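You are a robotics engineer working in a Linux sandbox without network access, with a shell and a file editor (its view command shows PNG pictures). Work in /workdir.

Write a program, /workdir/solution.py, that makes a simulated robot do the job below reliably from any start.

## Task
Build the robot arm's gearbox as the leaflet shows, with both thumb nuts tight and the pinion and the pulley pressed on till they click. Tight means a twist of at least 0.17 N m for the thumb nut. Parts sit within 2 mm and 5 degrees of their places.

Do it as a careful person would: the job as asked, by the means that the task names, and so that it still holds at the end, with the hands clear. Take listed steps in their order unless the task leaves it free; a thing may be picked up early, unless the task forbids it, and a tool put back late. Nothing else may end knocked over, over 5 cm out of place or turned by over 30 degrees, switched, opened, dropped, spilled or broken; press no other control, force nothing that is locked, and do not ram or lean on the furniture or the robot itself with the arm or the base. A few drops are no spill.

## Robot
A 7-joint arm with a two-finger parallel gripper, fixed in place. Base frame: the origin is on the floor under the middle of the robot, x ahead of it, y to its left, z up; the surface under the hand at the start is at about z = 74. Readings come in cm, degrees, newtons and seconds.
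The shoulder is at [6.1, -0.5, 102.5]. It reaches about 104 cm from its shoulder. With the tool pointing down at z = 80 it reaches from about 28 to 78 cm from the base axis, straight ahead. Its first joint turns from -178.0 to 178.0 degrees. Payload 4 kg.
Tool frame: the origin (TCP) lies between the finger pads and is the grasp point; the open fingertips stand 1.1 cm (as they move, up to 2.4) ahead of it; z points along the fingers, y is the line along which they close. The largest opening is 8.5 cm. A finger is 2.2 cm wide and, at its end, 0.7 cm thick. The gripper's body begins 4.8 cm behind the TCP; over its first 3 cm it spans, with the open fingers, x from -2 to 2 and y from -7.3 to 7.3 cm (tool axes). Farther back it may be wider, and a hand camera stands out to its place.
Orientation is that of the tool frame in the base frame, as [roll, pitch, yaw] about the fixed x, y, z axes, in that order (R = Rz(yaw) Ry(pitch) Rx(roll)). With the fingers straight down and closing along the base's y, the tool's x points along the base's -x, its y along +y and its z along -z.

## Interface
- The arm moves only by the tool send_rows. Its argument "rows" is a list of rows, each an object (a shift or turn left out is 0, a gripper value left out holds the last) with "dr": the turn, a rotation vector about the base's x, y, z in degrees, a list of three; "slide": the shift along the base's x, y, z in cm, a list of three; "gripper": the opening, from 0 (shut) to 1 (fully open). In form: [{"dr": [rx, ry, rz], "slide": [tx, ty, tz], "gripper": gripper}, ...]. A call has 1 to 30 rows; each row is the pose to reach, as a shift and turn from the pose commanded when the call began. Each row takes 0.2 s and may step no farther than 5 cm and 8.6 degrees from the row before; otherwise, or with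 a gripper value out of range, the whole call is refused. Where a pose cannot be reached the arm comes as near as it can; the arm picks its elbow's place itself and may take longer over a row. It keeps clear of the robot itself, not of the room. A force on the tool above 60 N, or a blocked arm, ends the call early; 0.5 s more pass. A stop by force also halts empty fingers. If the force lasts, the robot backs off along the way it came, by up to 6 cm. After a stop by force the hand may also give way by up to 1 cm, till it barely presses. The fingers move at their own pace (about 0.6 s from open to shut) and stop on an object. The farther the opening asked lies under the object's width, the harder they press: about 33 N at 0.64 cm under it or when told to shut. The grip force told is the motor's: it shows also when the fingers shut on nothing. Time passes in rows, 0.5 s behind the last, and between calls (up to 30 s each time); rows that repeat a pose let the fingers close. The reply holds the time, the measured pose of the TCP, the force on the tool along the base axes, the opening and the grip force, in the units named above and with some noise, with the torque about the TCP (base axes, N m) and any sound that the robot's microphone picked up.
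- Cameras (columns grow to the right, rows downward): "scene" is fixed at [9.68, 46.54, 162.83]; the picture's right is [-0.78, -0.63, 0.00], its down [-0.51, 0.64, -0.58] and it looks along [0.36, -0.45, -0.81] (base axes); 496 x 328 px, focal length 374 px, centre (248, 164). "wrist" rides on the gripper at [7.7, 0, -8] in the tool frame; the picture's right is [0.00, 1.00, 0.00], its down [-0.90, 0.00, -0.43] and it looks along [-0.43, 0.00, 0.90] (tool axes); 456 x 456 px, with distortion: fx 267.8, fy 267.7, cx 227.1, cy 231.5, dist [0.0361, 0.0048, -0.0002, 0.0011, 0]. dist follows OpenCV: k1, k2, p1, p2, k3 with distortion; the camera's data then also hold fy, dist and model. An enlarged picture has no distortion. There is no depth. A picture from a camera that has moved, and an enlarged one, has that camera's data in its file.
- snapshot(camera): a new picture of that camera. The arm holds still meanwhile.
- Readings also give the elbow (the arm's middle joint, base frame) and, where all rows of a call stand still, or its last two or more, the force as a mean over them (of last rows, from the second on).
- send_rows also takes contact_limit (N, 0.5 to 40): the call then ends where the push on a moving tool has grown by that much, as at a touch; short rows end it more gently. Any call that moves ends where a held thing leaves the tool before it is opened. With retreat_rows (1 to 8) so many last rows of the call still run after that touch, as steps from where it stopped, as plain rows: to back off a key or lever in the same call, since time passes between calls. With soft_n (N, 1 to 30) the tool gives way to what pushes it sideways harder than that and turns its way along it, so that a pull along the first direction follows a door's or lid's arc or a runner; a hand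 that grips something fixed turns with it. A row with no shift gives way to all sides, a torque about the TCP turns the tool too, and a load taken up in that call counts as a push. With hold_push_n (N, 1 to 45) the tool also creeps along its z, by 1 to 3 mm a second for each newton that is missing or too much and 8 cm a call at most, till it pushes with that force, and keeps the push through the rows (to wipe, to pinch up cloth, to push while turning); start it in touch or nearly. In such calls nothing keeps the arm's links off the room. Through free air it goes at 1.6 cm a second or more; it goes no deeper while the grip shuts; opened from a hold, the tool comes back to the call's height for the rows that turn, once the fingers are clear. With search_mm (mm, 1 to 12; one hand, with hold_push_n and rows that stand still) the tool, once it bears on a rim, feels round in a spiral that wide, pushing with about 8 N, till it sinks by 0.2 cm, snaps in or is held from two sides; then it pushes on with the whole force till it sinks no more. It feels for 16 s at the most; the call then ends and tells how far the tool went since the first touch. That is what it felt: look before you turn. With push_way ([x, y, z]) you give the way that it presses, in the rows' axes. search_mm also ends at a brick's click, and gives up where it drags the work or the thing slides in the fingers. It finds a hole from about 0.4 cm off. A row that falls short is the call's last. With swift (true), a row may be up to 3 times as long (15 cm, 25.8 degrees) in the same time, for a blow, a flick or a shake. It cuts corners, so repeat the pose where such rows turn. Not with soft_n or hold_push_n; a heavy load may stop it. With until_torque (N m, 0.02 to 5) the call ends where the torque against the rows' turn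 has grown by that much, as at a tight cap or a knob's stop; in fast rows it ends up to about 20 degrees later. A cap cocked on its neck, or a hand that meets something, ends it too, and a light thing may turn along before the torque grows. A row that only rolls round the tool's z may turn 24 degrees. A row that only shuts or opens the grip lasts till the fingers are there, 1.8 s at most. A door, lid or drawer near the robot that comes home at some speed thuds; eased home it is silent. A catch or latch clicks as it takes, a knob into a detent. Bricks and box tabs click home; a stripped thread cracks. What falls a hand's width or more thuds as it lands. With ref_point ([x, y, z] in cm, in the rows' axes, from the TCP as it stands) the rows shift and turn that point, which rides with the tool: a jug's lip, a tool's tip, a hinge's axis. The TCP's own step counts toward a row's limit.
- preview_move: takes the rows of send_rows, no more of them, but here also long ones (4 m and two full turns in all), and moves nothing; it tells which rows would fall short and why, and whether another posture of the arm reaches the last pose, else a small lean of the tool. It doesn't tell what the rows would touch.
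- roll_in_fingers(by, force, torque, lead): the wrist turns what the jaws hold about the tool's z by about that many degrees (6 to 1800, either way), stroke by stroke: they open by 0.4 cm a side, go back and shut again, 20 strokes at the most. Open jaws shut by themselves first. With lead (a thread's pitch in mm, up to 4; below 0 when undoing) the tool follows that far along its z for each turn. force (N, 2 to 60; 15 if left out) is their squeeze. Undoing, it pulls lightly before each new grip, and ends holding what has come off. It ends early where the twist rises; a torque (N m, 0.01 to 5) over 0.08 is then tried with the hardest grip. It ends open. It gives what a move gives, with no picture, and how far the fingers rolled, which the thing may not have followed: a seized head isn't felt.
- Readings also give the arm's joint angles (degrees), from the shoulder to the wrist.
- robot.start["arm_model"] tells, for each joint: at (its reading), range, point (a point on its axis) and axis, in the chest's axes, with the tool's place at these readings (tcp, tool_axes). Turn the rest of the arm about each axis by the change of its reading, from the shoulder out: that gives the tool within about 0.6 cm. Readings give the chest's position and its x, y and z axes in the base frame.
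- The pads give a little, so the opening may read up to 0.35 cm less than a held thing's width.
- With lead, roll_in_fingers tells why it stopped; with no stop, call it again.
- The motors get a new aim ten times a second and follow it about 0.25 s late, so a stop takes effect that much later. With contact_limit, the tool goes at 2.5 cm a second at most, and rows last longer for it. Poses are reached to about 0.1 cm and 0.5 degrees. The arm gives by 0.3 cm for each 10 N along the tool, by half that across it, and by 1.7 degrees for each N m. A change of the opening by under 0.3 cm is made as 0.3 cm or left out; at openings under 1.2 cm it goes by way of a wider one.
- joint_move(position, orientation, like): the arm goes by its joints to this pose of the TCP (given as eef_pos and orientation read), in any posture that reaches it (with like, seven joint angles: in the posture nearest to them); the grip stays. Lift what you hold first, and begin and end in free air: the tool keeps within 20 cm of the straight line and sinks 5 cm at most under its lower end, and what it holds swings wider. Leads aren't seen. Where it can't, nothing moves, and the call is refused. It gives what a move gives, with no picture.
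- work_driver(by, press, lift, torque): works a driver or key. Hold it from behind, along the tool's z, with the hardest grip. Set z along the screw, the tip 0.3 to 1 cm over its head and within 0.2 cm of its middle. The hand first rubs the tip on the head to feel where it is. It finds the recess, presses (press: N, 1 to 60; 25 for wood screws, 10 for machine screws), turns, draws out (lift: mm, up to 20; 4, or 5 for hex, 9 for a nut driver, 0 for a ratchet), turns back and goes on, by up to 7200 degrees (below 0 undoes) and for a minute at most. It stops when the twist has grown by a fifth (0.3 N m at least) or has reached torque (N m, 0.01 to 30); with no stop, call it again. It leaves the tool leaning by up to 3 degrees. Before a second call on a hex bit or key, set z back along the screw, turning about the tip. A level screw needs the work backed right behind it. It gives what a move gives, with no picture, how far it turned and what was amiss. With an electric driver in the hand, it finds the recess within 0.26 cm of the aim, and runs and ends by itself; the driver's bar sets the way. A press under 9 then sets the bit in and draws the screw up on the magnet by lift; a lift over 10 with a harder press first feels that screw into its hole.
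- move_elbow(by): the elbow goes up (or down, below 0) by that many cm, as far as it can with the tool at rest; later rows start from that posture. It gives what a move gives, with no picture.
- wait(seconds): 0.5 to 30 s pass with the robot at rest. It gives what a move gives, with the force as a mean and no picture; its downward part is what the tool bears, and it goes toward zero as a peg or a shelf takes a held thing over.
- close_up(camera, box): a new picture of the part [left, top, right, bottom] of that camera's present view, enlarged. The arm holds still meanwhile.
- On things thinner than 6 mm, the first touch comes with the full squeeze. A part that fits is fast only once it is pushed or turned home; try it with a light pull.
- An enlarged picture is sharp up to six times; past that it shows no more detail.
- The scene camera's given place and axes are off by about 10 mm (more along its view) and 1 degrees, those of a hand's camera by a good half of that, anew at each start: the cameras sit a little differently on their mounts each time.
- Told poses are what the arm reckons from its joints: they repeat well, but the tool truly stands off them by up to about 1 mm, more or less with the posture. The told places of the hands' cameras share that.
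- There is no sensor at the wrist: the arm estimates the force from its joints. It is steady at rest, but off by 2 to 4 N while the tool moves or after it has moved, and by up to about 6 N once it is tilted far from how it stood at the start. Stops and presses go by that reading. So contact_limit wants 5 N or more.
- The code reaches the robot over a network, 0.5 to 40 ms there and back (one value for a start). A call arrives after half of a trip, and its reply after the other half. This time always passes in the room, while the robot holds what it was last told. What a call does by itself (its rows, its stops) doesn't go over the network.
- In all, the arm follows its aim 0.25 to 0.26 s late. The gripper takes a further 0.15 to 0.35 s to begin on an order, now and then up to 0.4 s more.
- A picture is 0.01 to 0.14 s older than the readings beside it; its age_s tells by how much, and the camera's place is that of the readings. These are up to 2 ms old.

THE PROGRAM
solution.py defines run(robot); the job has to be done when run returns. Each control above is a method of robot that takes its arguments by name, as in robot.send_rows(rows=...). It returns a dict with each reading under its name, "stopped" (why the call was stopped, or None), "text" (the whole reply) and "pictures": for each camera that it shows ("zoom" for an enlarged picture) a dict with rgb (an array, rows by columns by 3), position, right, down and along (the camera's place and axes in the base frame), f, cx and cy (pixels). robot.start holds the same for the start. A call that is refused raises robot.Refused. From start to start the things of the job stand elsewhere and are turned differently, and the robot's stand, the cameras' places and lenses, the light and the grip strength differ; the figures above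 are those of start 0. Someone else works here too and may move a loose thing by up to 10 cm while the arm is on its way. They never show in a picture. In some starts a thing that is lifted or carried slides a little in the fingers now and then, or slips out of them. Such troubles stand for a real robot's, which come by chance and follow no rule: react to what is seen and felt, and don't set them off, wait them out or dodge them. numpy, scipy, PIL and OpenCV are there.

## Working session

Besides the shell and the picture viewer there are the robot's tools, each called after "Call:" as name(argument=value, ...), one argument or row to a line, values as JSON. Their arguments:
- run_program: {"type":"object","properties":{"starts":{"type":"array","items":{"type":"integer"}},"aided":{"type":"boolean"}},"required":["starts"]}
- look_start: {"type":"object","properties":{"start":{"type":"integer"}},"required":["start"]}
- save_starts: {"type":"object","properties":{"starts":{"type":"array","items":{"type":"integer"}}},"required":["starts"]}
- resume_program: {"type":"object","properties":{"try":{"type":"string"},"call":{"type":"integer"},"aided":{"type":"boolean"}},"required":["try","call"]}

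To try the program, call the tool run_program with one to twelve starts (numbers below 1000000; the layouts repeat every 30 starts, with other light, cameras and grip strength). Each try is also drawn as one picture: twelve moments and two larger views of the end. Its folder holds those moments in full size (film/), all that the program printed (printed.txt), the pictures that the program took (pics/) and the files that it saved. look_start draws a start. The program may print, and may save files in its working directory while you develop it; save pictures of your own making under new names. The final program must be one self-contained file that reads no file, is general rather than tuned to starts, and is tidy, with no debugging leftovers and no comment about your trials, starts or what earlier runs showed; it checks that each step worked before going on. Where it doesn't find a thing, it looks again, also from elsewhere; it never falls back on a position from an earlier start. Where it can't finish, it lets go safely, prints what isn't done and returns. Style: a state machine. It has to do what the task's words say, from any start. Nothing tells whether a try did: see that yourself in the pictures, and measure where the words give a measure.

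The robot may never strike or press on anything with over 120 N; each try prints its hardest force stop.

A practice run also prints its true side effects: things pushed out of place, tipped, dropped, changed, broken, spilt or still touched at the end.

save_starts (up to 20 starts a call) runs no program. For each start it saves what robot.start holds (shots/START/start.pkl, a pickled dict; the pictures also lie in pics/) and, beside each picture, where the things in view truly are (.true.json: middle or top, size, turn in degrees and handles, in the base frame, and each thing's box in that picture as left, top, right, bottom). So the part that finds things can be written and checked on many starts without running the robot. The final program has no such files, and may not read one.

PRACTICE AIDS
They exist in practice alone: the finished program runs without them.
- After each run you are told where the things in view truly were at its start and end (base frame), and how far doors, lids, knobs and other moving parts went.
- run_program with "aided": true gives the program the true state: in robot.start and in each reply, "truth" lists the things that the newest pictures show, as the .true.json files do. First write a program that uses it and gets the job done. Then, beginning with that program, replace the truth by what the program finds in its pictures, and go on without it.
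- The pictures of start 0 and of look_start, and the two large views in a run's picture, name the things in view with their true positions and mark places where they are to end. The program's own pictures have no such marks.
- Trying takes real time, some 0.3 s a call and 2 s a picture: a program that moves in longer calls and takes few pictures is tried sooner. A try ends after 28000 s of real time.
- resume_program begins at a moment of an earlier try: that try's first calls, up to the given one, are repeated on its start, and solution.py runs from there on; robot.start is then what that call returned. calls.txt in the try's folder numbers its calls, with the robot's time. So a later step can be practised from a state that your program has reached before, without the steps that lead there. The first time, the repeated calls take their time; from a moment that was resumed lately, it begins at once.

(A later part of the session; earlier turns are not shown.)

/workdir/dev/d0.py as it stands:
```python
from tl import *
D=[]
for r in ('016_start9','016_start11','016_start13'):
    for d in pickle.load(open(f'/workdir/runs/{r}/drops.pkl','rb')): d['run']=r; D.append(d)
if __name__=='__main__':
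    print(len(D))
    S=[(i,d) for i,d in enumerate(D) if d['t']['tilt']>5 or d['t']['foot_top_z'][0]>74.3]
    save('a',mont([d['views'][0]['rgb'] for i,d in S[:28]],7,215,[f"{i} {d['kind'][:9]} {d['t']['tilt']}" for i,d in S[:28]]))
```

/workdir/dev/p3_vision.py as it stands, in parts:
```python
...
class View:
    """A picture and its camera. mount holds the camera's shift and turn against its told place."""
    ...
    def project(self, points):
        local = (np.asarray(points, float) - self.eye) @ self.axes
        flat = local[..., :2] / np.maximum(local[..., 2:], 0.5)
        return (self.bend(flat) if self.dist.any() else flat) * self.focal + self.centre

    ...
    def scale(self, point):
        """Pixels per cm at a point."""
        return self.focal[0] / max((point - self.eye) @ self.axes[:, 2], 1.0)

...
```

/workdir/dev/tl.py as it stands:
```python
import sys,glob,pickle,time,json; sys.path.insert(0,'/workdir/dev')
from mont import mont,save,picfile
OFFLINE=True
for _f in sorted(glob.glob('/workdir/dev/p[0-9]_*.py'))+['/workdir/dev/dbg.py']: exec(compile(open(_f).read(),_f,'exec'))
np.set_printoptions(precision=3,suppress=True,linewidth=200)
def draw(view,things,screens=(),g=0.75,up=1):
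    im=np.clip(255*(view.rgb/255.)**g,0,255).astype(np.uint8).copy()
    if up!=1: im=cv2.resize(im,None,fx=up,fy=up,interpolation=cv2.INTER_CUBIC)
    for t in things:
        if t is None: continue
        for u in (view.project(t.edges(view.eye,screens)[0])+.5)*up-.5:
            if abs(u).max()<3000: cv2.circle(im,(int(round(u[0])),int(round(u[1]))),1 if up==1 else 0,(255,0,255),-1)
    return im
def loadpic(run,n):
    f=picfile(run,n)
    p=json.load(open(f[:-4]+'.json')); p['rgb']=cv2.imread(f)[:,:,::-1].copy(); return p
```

View /workdir/pics/a.png

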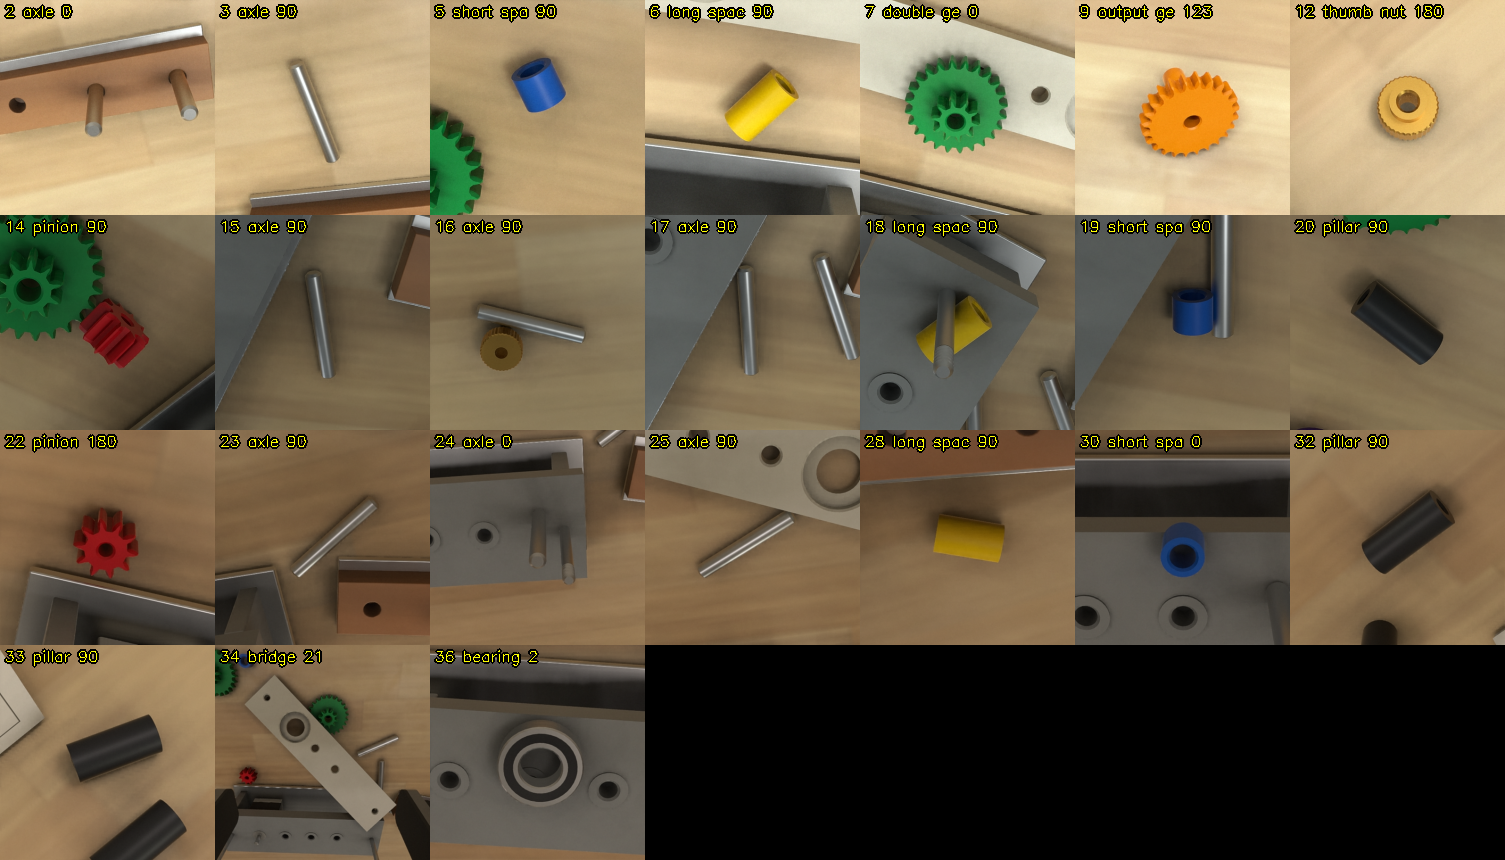

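```bash
cd /workdir/dev
sed -n '/^\[146\]/,+1p' ../runs/016_start11/replies.txt | cut -c330-900; cat > d1.py <<'E'
from d0 import *
for i,d in enumerate(D):
    t=d['t']; out=[]
    for p in d['views'][:3]:
        v=View(p,d['mount']); c=np.array(t['centre']); u=v.project(c); r=int(0.3*v.scale(c))
        P=v.tone[int(u[1])-r:int(u[1])+r,int(u[0])-r:int(u[0])+r].reshape(-1,3); m=np.median(P,0); b=np.median(v.tone.reshape(-1,3),0)
        out.append('%5.2f %5.2f %5.2f'%(m[0]-m[1],m[2]-m[1],m.max()-b.max()))
    print(i,d['kind'].ljust(13),str(t['tilt']).rjust(3),' | '.join(out),' bg %.2f %.2f %.2f'%(b[0]-b[1],b[2]-b[1],b.max()))
E
python d1.py | sort -k2,3 | awk 'NR%1==0' | cut -c1-110
```

```text
 the shoulder); short by 0.8 cm and 7.0 degrees) | joints allow a turn about the tool's z of: [0.0, -350.0]
1 axle            0  0.17 -0.30 -0.30 |  0.14 -0.27 -0.23 |  0.15 -0.29 -0.33  bg 0.11 -0.17 5.40
2 axle            0  0.26 -0.33 -0.46 |  0.27 -0.33 -0.43 |  0.30 -0.35 -0.46  bg 0.13 -0.25 5.39
24 axle            0  0.09 -0.13 -0.28 |  0.04 -0.08 -0.40 |  0.04 -0.08 -0.54  bg 0.20 -0.17 5.03
15 axle           90 -0.03 -0.01 -0.12 | -0.02 -0.02  0.12 | -0.00 -0.02 -0.28  bg 0.10 -0.12 4.90
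16 axle           90  0.00 -0.04 -0.26 |  0.01 -0.05 -0.26 | -0.04 -0.00 -0.03  bg 0.10 -0.23 5.08
17 axle           90 -0.02 -0.02 -0.10 | -0.02 -0.02  0.00 | -0.02 -0.02  0.16  bg 0.10 -0.19 4.80
23 axle           90  0.06 -0.09 -0.11 |  0.07 -0.10 -0.14 |  0.06 -0.10 -0.16  bg 0.20 -0.28 4.96
25 axle           90  0.06 -0.09 -0.20 |  0.07 -0.10 -0.18 |  0.05 -0.08 -0.08  bg 0.19 -0.29 4.99
3 axle           90  0.04 -0.10 -0.37 |  0.00 -0.02 -0.18 |  0.12 -0.14 -0.35  bg 0.12 -0.22 5.47
13 bearing         0  0.11 -0.21 -0.32 |  0.08 -0.15 -0.40 |  0.10 -0.19 -0.41  bg 0.13 -0.24 5.43
36 bearing         2  0.04 -0.05 -0.52 |  0.04 -0.04 -0.43 |  0.04 -0.04 -0.45  bg 0.05 -0.12 4.80
34 bridge         21  0.07 -0.14  0.10 |  0.07 -0.13  0.09 |  0.08 -0.15  0.04  bg 0.20 -0.25 5.08
26 double gear     0 -0.89 -0.61 -0.44 | -0.07 -0.29 -1.07 | -0.86 -0.58 -0.48  bg 0.19 -0.29 5.14
29 double gear     0 -0.93 -0.60 -0.38 | -0.01 -0.24 -1.09 | -0.80 -0.59 -0.53  bg 0.19 -0.29 5.08
4 double gear     0 -1.03 -0.61 -0.42 | -0.18 -0.32 -1.10 | -0.85 -0.54 -0.34  bg 0.11 -0.22 5.47
7 double gear     0 -1.01 -0.60 -0.37 | -0.21 -0.21 -0.81 | -0.86 -0.55 -0.38  bg 0.10 -0.21 5.41
18 long spacer    90  0.12 -0.56  0.09 |  0.13 -1.14  0.40 |  0.14 -1.27  0.31  bg -0.01 -0.07 4.79
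28 long spacer    90  0.24 -1.34  0.07 |  0.21 -1.35  0.20 |  0.21 -1.44  0.20  bg 0.19 -0.28 4.98
6 long spacer    90  0.15 -1.34  0.24 |  0.15 -1.14  0.15 |  0.16 -1.39  0.12  bg 0.12 -0.21 5.28
31 output gear     0  0.58 -1.41  0.11 |  0.55 -0.86  0.21 |  0.59 -1.28  0.13  bg 0.22 -0.25 4.96
9 output gear   123  0.47 -1.46  0.06 |  0.59 -1.30 -0.16 |  0.57 -1.51 -0.04  bg 0.14 -0.21 5.41
10 pillar          0  0.10 -0.20 -1.14 | -0.01 -0.01 -0.83 |  0.09 -0.19 -1.12  bg 0.11 -0.22 5.51
11 pillar          0  0.11 -0.19 -1.19 | -0.02 -0.01 -0.87 |  0.11 -0.18 -1.14  bg 0.12 -0.22 5.42
20 pillar         90 -0.03  0.01 -0.91 | -0.04  0.03 -0.99 | -0.03  0.02 -0.93  bg 0.11 -0.23 5.08
32 pillar         90  0.03 -0.04 -0.91 |  0.04 -0.05 -1.10 |  0.03 -0.04 -0.99  bg 0.20 -0.31 5.05
33 pillar         90  0.04 -0.03 -0.93 |  0.04 -0.04 -1.02 |  0.04 -0.03 -0.93  bg 0.18 -0.27 5.05
0 pinion          0  1.33  0.08 -0.01 |  1.27 -0.05 -0.26 |  1.29  0.06  0.03  bg 0.14 -0.26 5.43
14 pinion         90  1.33  0.08  0.04 |  1.28  0.08  0.03 |  1.31  0.07  0.02  bg 0.08 -0.29 4.78
22 pinion        180  1.31  0.03  0.11 |  0.63 -0.24 -0.64 |  0.94 -0.01 -0.01  bg 0.22 -0.26 5.03
19 short spacer   90 -0.56  0.56  0.09 | -0.46  0.53  0.03 | -0.47  0.53  0.17  bg 0.08 -0.19 4.85
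27 short spacer    0 -0.10 -0.09 -1.00 |  0.11 -0.11 -0.74 |  0.01 -0.06 -1.03  bg 0.19 -0.28 5.11
30 short spacer    0 -0.04  0.14 -0.70 |  0.02  0.01 -0.87 | -0.06  0.14 -1.00  bg 0.07 -0.14 4.77
5 short spacer   90 -0.52  0.53 -0.03 | -0.46  0.50 -0.01 | -0.75  0.57 -0.10  bg 0.12 -0.21 5.55
8 short spacer    0 -0.10  0.09 -1.17 |  0.07 -0.12 -0.76 | -0.07 -0.00 -0.79  bg 0.11 -0.21 5.47
12 thumb nut     180  0.24 -0.27 -0.57 |  0.16 -0.27 -1.37 |  0.29 -0.48 -0.53  bg 0.12 -0.24 5.35
21 thumb nut       0  0.21 -0.59 -0.02 |  0.21 -0.58 -0.24 |  0.02 -0.39  0.50  bg 0.10 -0.11 5.01
35 thumb nut       0  0.28 -0.66 -0.08 |  0.33 -0.46 -0.56 |  0.14 -0.19 -1.03  bg 0.18 -0.29 5.13
```

```bash
cd /workdir/dev; ls; wc -l p*.py; cat build.sh; cat p0_base.py p1_arm.py
```

```text
V0.pkl
build.sh
c1.py
c2.py
cal.pkl
d0.py
d1.py
dbg.py
e1.py
e2.py
e3.py
ed.py
g1.py
g2.py
m1.py
mont.py
p0_base.py
p1_arm.py
p2_shapes.py
p3_vision.py
p4_eyes.py
p5_room.py
p6_survey.py
p7_job.py
sk.py
t1.py
t2.py
t3.py
t4.py
t5.py
tl.py
x1.py
x2.py
x3.py
xlib.py
   65 p0_base.py
  167 p1_arm.py
  315 p2_shapes.py
  287 p3_vision.py
   64 p4_eyes.py
  119 p5_room.py
  126 p6_survey.py
  499 p7_job.py
 1642 total
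#!/bin/bash
# build.sh [extra.py] : debug build;  build.sh final : tidy build
cd /workdir/dev
if [ "$1" = final ]; then cat p[0-9]_*.py | grep -v '# DBG' > ../solution.py
else cat p[0-9]_*.py dbg.py $@ > ../solution.py; fi
python -m py_compile ../solution.py && wc -l ../solution.py
"""Builds the gearbox of the leaflet with the wrist camera and a parallel gripper.

Lengths are in cm, angles in degrees and forces in newtons, in the robot's base frame.
"""
import copy
import itertools
import math
import re
from dataclasses import dataclass, field
from functools import cached_property

import cv2
import numpy as np
from scipy.optimize import least_squares
from scipy.spatial.transform import Rotation

TABLE = 74.0
UP = np.array([0.0, 0.0, 1.0])


class Trouble(Exception):
    """A step cannot be done."""


# ---------------------------------------------------------------- geometry

def turn(vector):
    """The rotation matrix of a rotation vector."""
    return cv2.Rodrigues(np.radians(np.asarray(vector, float)))[0]


def turn_vector(matrix):
    return Rotation.from_matrix(matrix).as_rotvec(degrees=True)


def wrap(angle, period=360.0):
    return (angle + period / 2) % period - period / 2


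def heading(angle):
    return np.array([math.cos(math.radians(angle)), math.sin(math.radians(angle)), 0.0])


def bearing_of(vector):
    return math.degrees(math.atan2(vector[1], vector[0]))


def at_height(point, z):
    return np.array([point[0], point[1], z], float)


def apart(a, b):
    """The distance of two points as seen from above."""
    return math.hypot(a[0] - b[0], a[1] - b[1])


def unit(vector):
    return vector / np.linalg.norm(vector, axis=-1, keepdims=True)


def hand_axes(yaw, lean=0.0):
    """Tool axes with the camera toward yaw and the fingers leaning that way, closing level."""
    along = heading(yaw)
    return np.column_stack([along, np.cross(-UP, along), -UP]) @ turn([0, lean, 0])


# ---------------------------------------------------------------- the arm

SHOULDER = np.array([6.1, 0.0, 102.5])
UPPER_ARM, FOREARM, HAND_LENGTH = 42.08, 31.43, 30.95
FULL_OPENING = 8.5


def azimuth(point):
    return bearing_of(np.asarray(point) - SHOULDER)


def tip_reach(opening):
    """How far the fingertips stand ahead of the TCP."""
    return float(np.interp(opening, [0, 1.7, 2.6, 3.8, 5.1, 6.8, 8.5],
                           [2.38, 2.42, 2.39, 2.29, 2.08, 1.66, 1.09]))


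def posture(position, axes):
    """Joint angles with the elbow up for this pose, or None if it is not well within reach."""
    span = position - HAND_LENGTH * axes[:, 2] - SHOULDER
    length = np.linalg.norm(span)
    if not 26.0 < length < 72.3 or math.hypot(span[0], span[1]) < 16.0:
        return None
    swing = bearing_of(span)
    rise = math.asin(span[2] / length) + math.acos(
        (UPPER_ARM ** 2 + length ** 2 - FOREARM ** 2) / (2 * UPPER_ARM * length))
    upper = math.cos(rise) * heading(swing) + math.sin(rise) * UP
    fore = unit(span - UPPER_ARM * upper)
    side = heading(swing + 90)
    wrist = np.column_stack([np.cross(side, fore), side, fore]).T @ axes
    joints = np.array([swing, 90 - math.degrees(rise), 0.0, math.degrees(math.acos(upper @ fore)),
                       -bearing_of(wrist[:, 2]), math.degrees(math.acos(np.clip(wrist[2, 2], -1, 1))),
                       wrap(180 - math.degrees(math.atan2(wrist[2, 1], -wrist[2, 0])))])
    if abs(joints[4]) > 80 or not 8 < joints[5] < 113 or abs(joints[6]) > 158:
        return None
    return joints


def within_reach(point, yaw, lean, limit=99.0):
    """The station at this point, drawn toward the robot as far as its reach or the limit asks."""
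    for out in np.arange(min(apart(point, SHOULDER), limit), 20.0, -0.5):
        place = at_height(SHOULDER + out * heading(azimuth(point)), point[2])
        if posture(place, hand_axes(yaw, lean)) is not None:
            return place, yaw, lean
    return np.asarray(point, float), yaw, lean


def arc(start, end, step=4.5):
    """The poses between two stations (position, yaw, lean), on a way round the robot's base."""
    first, last = (np.array([azimuth(point), apart(point, SHOULDER), point[2], yaw, lean])
                   for point, yaw, lean in (start, end))
    last[3] = last[0] + wrap(last[3] - last[0])
    change = last - first
    length = np.linalg.norm([math.radians(change[0]) * max(first[1], last[1]), change[1], change[2]])
    count = max(1, math.ceil(max(length, 0.6 * math.hypot(change[3], change[4])) / step))
    stations = first + change * np.linspace(0, 1, count + 1)[1:, None]
    return [(at_height(SHOULDER + out * heading(around), z), hand_axes(yaw, lean))
            for around, out, z, yaw, lean in stations]


class Arm:
    """Moves the hand to absolute poses and keeps the latest readings."""

    def __init__(self, robot):
        self.robot = robot
        self.clicks = 0
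        self.read(robot.start)
        self.aim, self.aim_axes = self.position.copy(), self.axes.copy()

    def read(self, reply):
        self.reply = reply
        self.position = np.array(reply["eef_pos"], float)
        self.axes = Rotation.from_euler("xyz", reply["orientation"], degrees=True).as_matrix()
        self.force = np.array(reply["force"], float)
        self.width = reply["width"]
        self.joints = np.array(reply["joint angles"], float)
        self.stopped = reply["stopped"]
        self.clicks += bool(re.search(r"heard:.*(snap|click)", reply["text"]))

    @property
    def yaw(self):
        """The way the camera side points, counted so that the wrist never passes its stop."""
        middle = self.joints[0] + self.joints[6]
        return middle + wrap(bearing_of(self.axes[:, 1]) + 90 - middle)

    @property
    def lean(self):
        return math.degrees(math.atan2(self.axes[2, 0], -self.axes[2, 2]))

    @property
    def station(self):
        return self.aim, self.yaw, self.lean

    def trust_readings(self, share=1.0):
        """Draws the pose believed to be commanded toward the measured one."""
        self.aim = self.aim + share * (self.position - self.aim)
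        self.aim_axes = turn(share * turn_vector(self.axes @ self.aim_axes.T)) @ self.aim_axes

    def follow(self, poses, opening=None, **options):
        """Runs through poses, one a row; says whether all were run."""
        while poses:
            batch, poses = poses[:30], poses[30:]
            rows = []
            for position, axes in batch:
                rows.append({"slide": (position - self.aim).tolist(),
                             "dr": turn_vector(axes @ self.aim_axes.T).tolist()})
                if opening is not None:
                    rows[-1]["gripper"] = min(max(opening / FULL_OPENING, 0.0), 1.0)
            self.read(self.robot.send_rows(rows=rows, **options))
            if self.stopped:
                line = batch[-1][0] - self.aim
                gone = (self.position - self.aim) @ line / max(line @ line, 1e-9)
                self.aim = self.aim + gone * line
                if np.linalg.norm(self.aim - self.position) > 0.3:
                    self.aim = self.position.copy()
                if np.linalg.norm(turn_vector(batch[-1][1] @ self.aim_axes.T)) > 1.0:
                    self.aim_axes = self.axes.copy()
                return False
            self.aim, self.aim_axes = batch[-1]
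        return True

    def line(self, position, axes=None, step=4.5, opening=None, **options):
        """A straight move with the shortest turn."""
        axes = self.aim_axes if axes is None else axes
        shift, twist = np.asarray(position, float) - self.aim, turn_vector(axes @ self.aim_axes.T)
        count = max(1, math.ceil(np.linalg.norm(shift) / step), math.ceil(np.linalg.norm(twist) / 8))
        return self.follow([(self.aim + shift * k / count, turn(twist * k / count) @ self.aim_axes)
                            for k in range(1, count + 1)], opening, **options)

    def swing(self, stations, opening=None):
        """A move through free air, by way of stations (position, yaw, lean)."""
        poses, start = [], self.station
        for end in stations:
            if np.linalg.norm(end[0] - start[0]) + abs(wrap(end[1] - start[1])) + abs(end[2] - start[2]) > 0.5:
                poses += arc(start, end)
                poses.append(poses[-1])
                start = (end[0], azimuth(end[0]) + wrap(end[1] - azimuth(end[0])), end[2])
        poses[-1:] = [(end[0], hand_axes(*end[1:]))]
        parts = math.ceil(len(poses) / 24)
        done = all(self.follow(poses[len(poses) * k // parts:len(poses) * (k + 1) // parts], opening)
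                   for k in range(parts))
        self.trust_readings(0.3 if np.linalg.norm(self.position - self.aim) < 0.3 else 0.0)
        return done

    def unfold(self, position, yaw, lean):
        """Takes up the elbow-up posture that all later moves keep."""
        axes = hand_axes(yaw, lean)
        self.read(self.robot.joint_move(
            position=np.asarray(position, float).tolist(), like=posture(position, axes).tolist(),
            orientation=Rotation.from_matrix(axes).as_euler("xyz", degrees=True).tolist()))
        self.trust_readings()

    def push(self, force, rows=10, **options):
        """Bears down with a force."""
        self.read(self.robot.send_rows(rows=[{}] * rows, hold_push_n=force, **options))
        self.trust_readings()

    def rise(self, height, step=1.0):
        done = self.line(self.aim + height * UP, step=step)
        if np.linalg.norm(self.position - self.aim) > 0.2:
            self.trust_readings()
        return done

    def grip(self, opening):
        self.read(self.robot.send_rows(rows=[{"gripper": min(max(opening / FULL_OPENING, 0.0), 1.0)}]))
```

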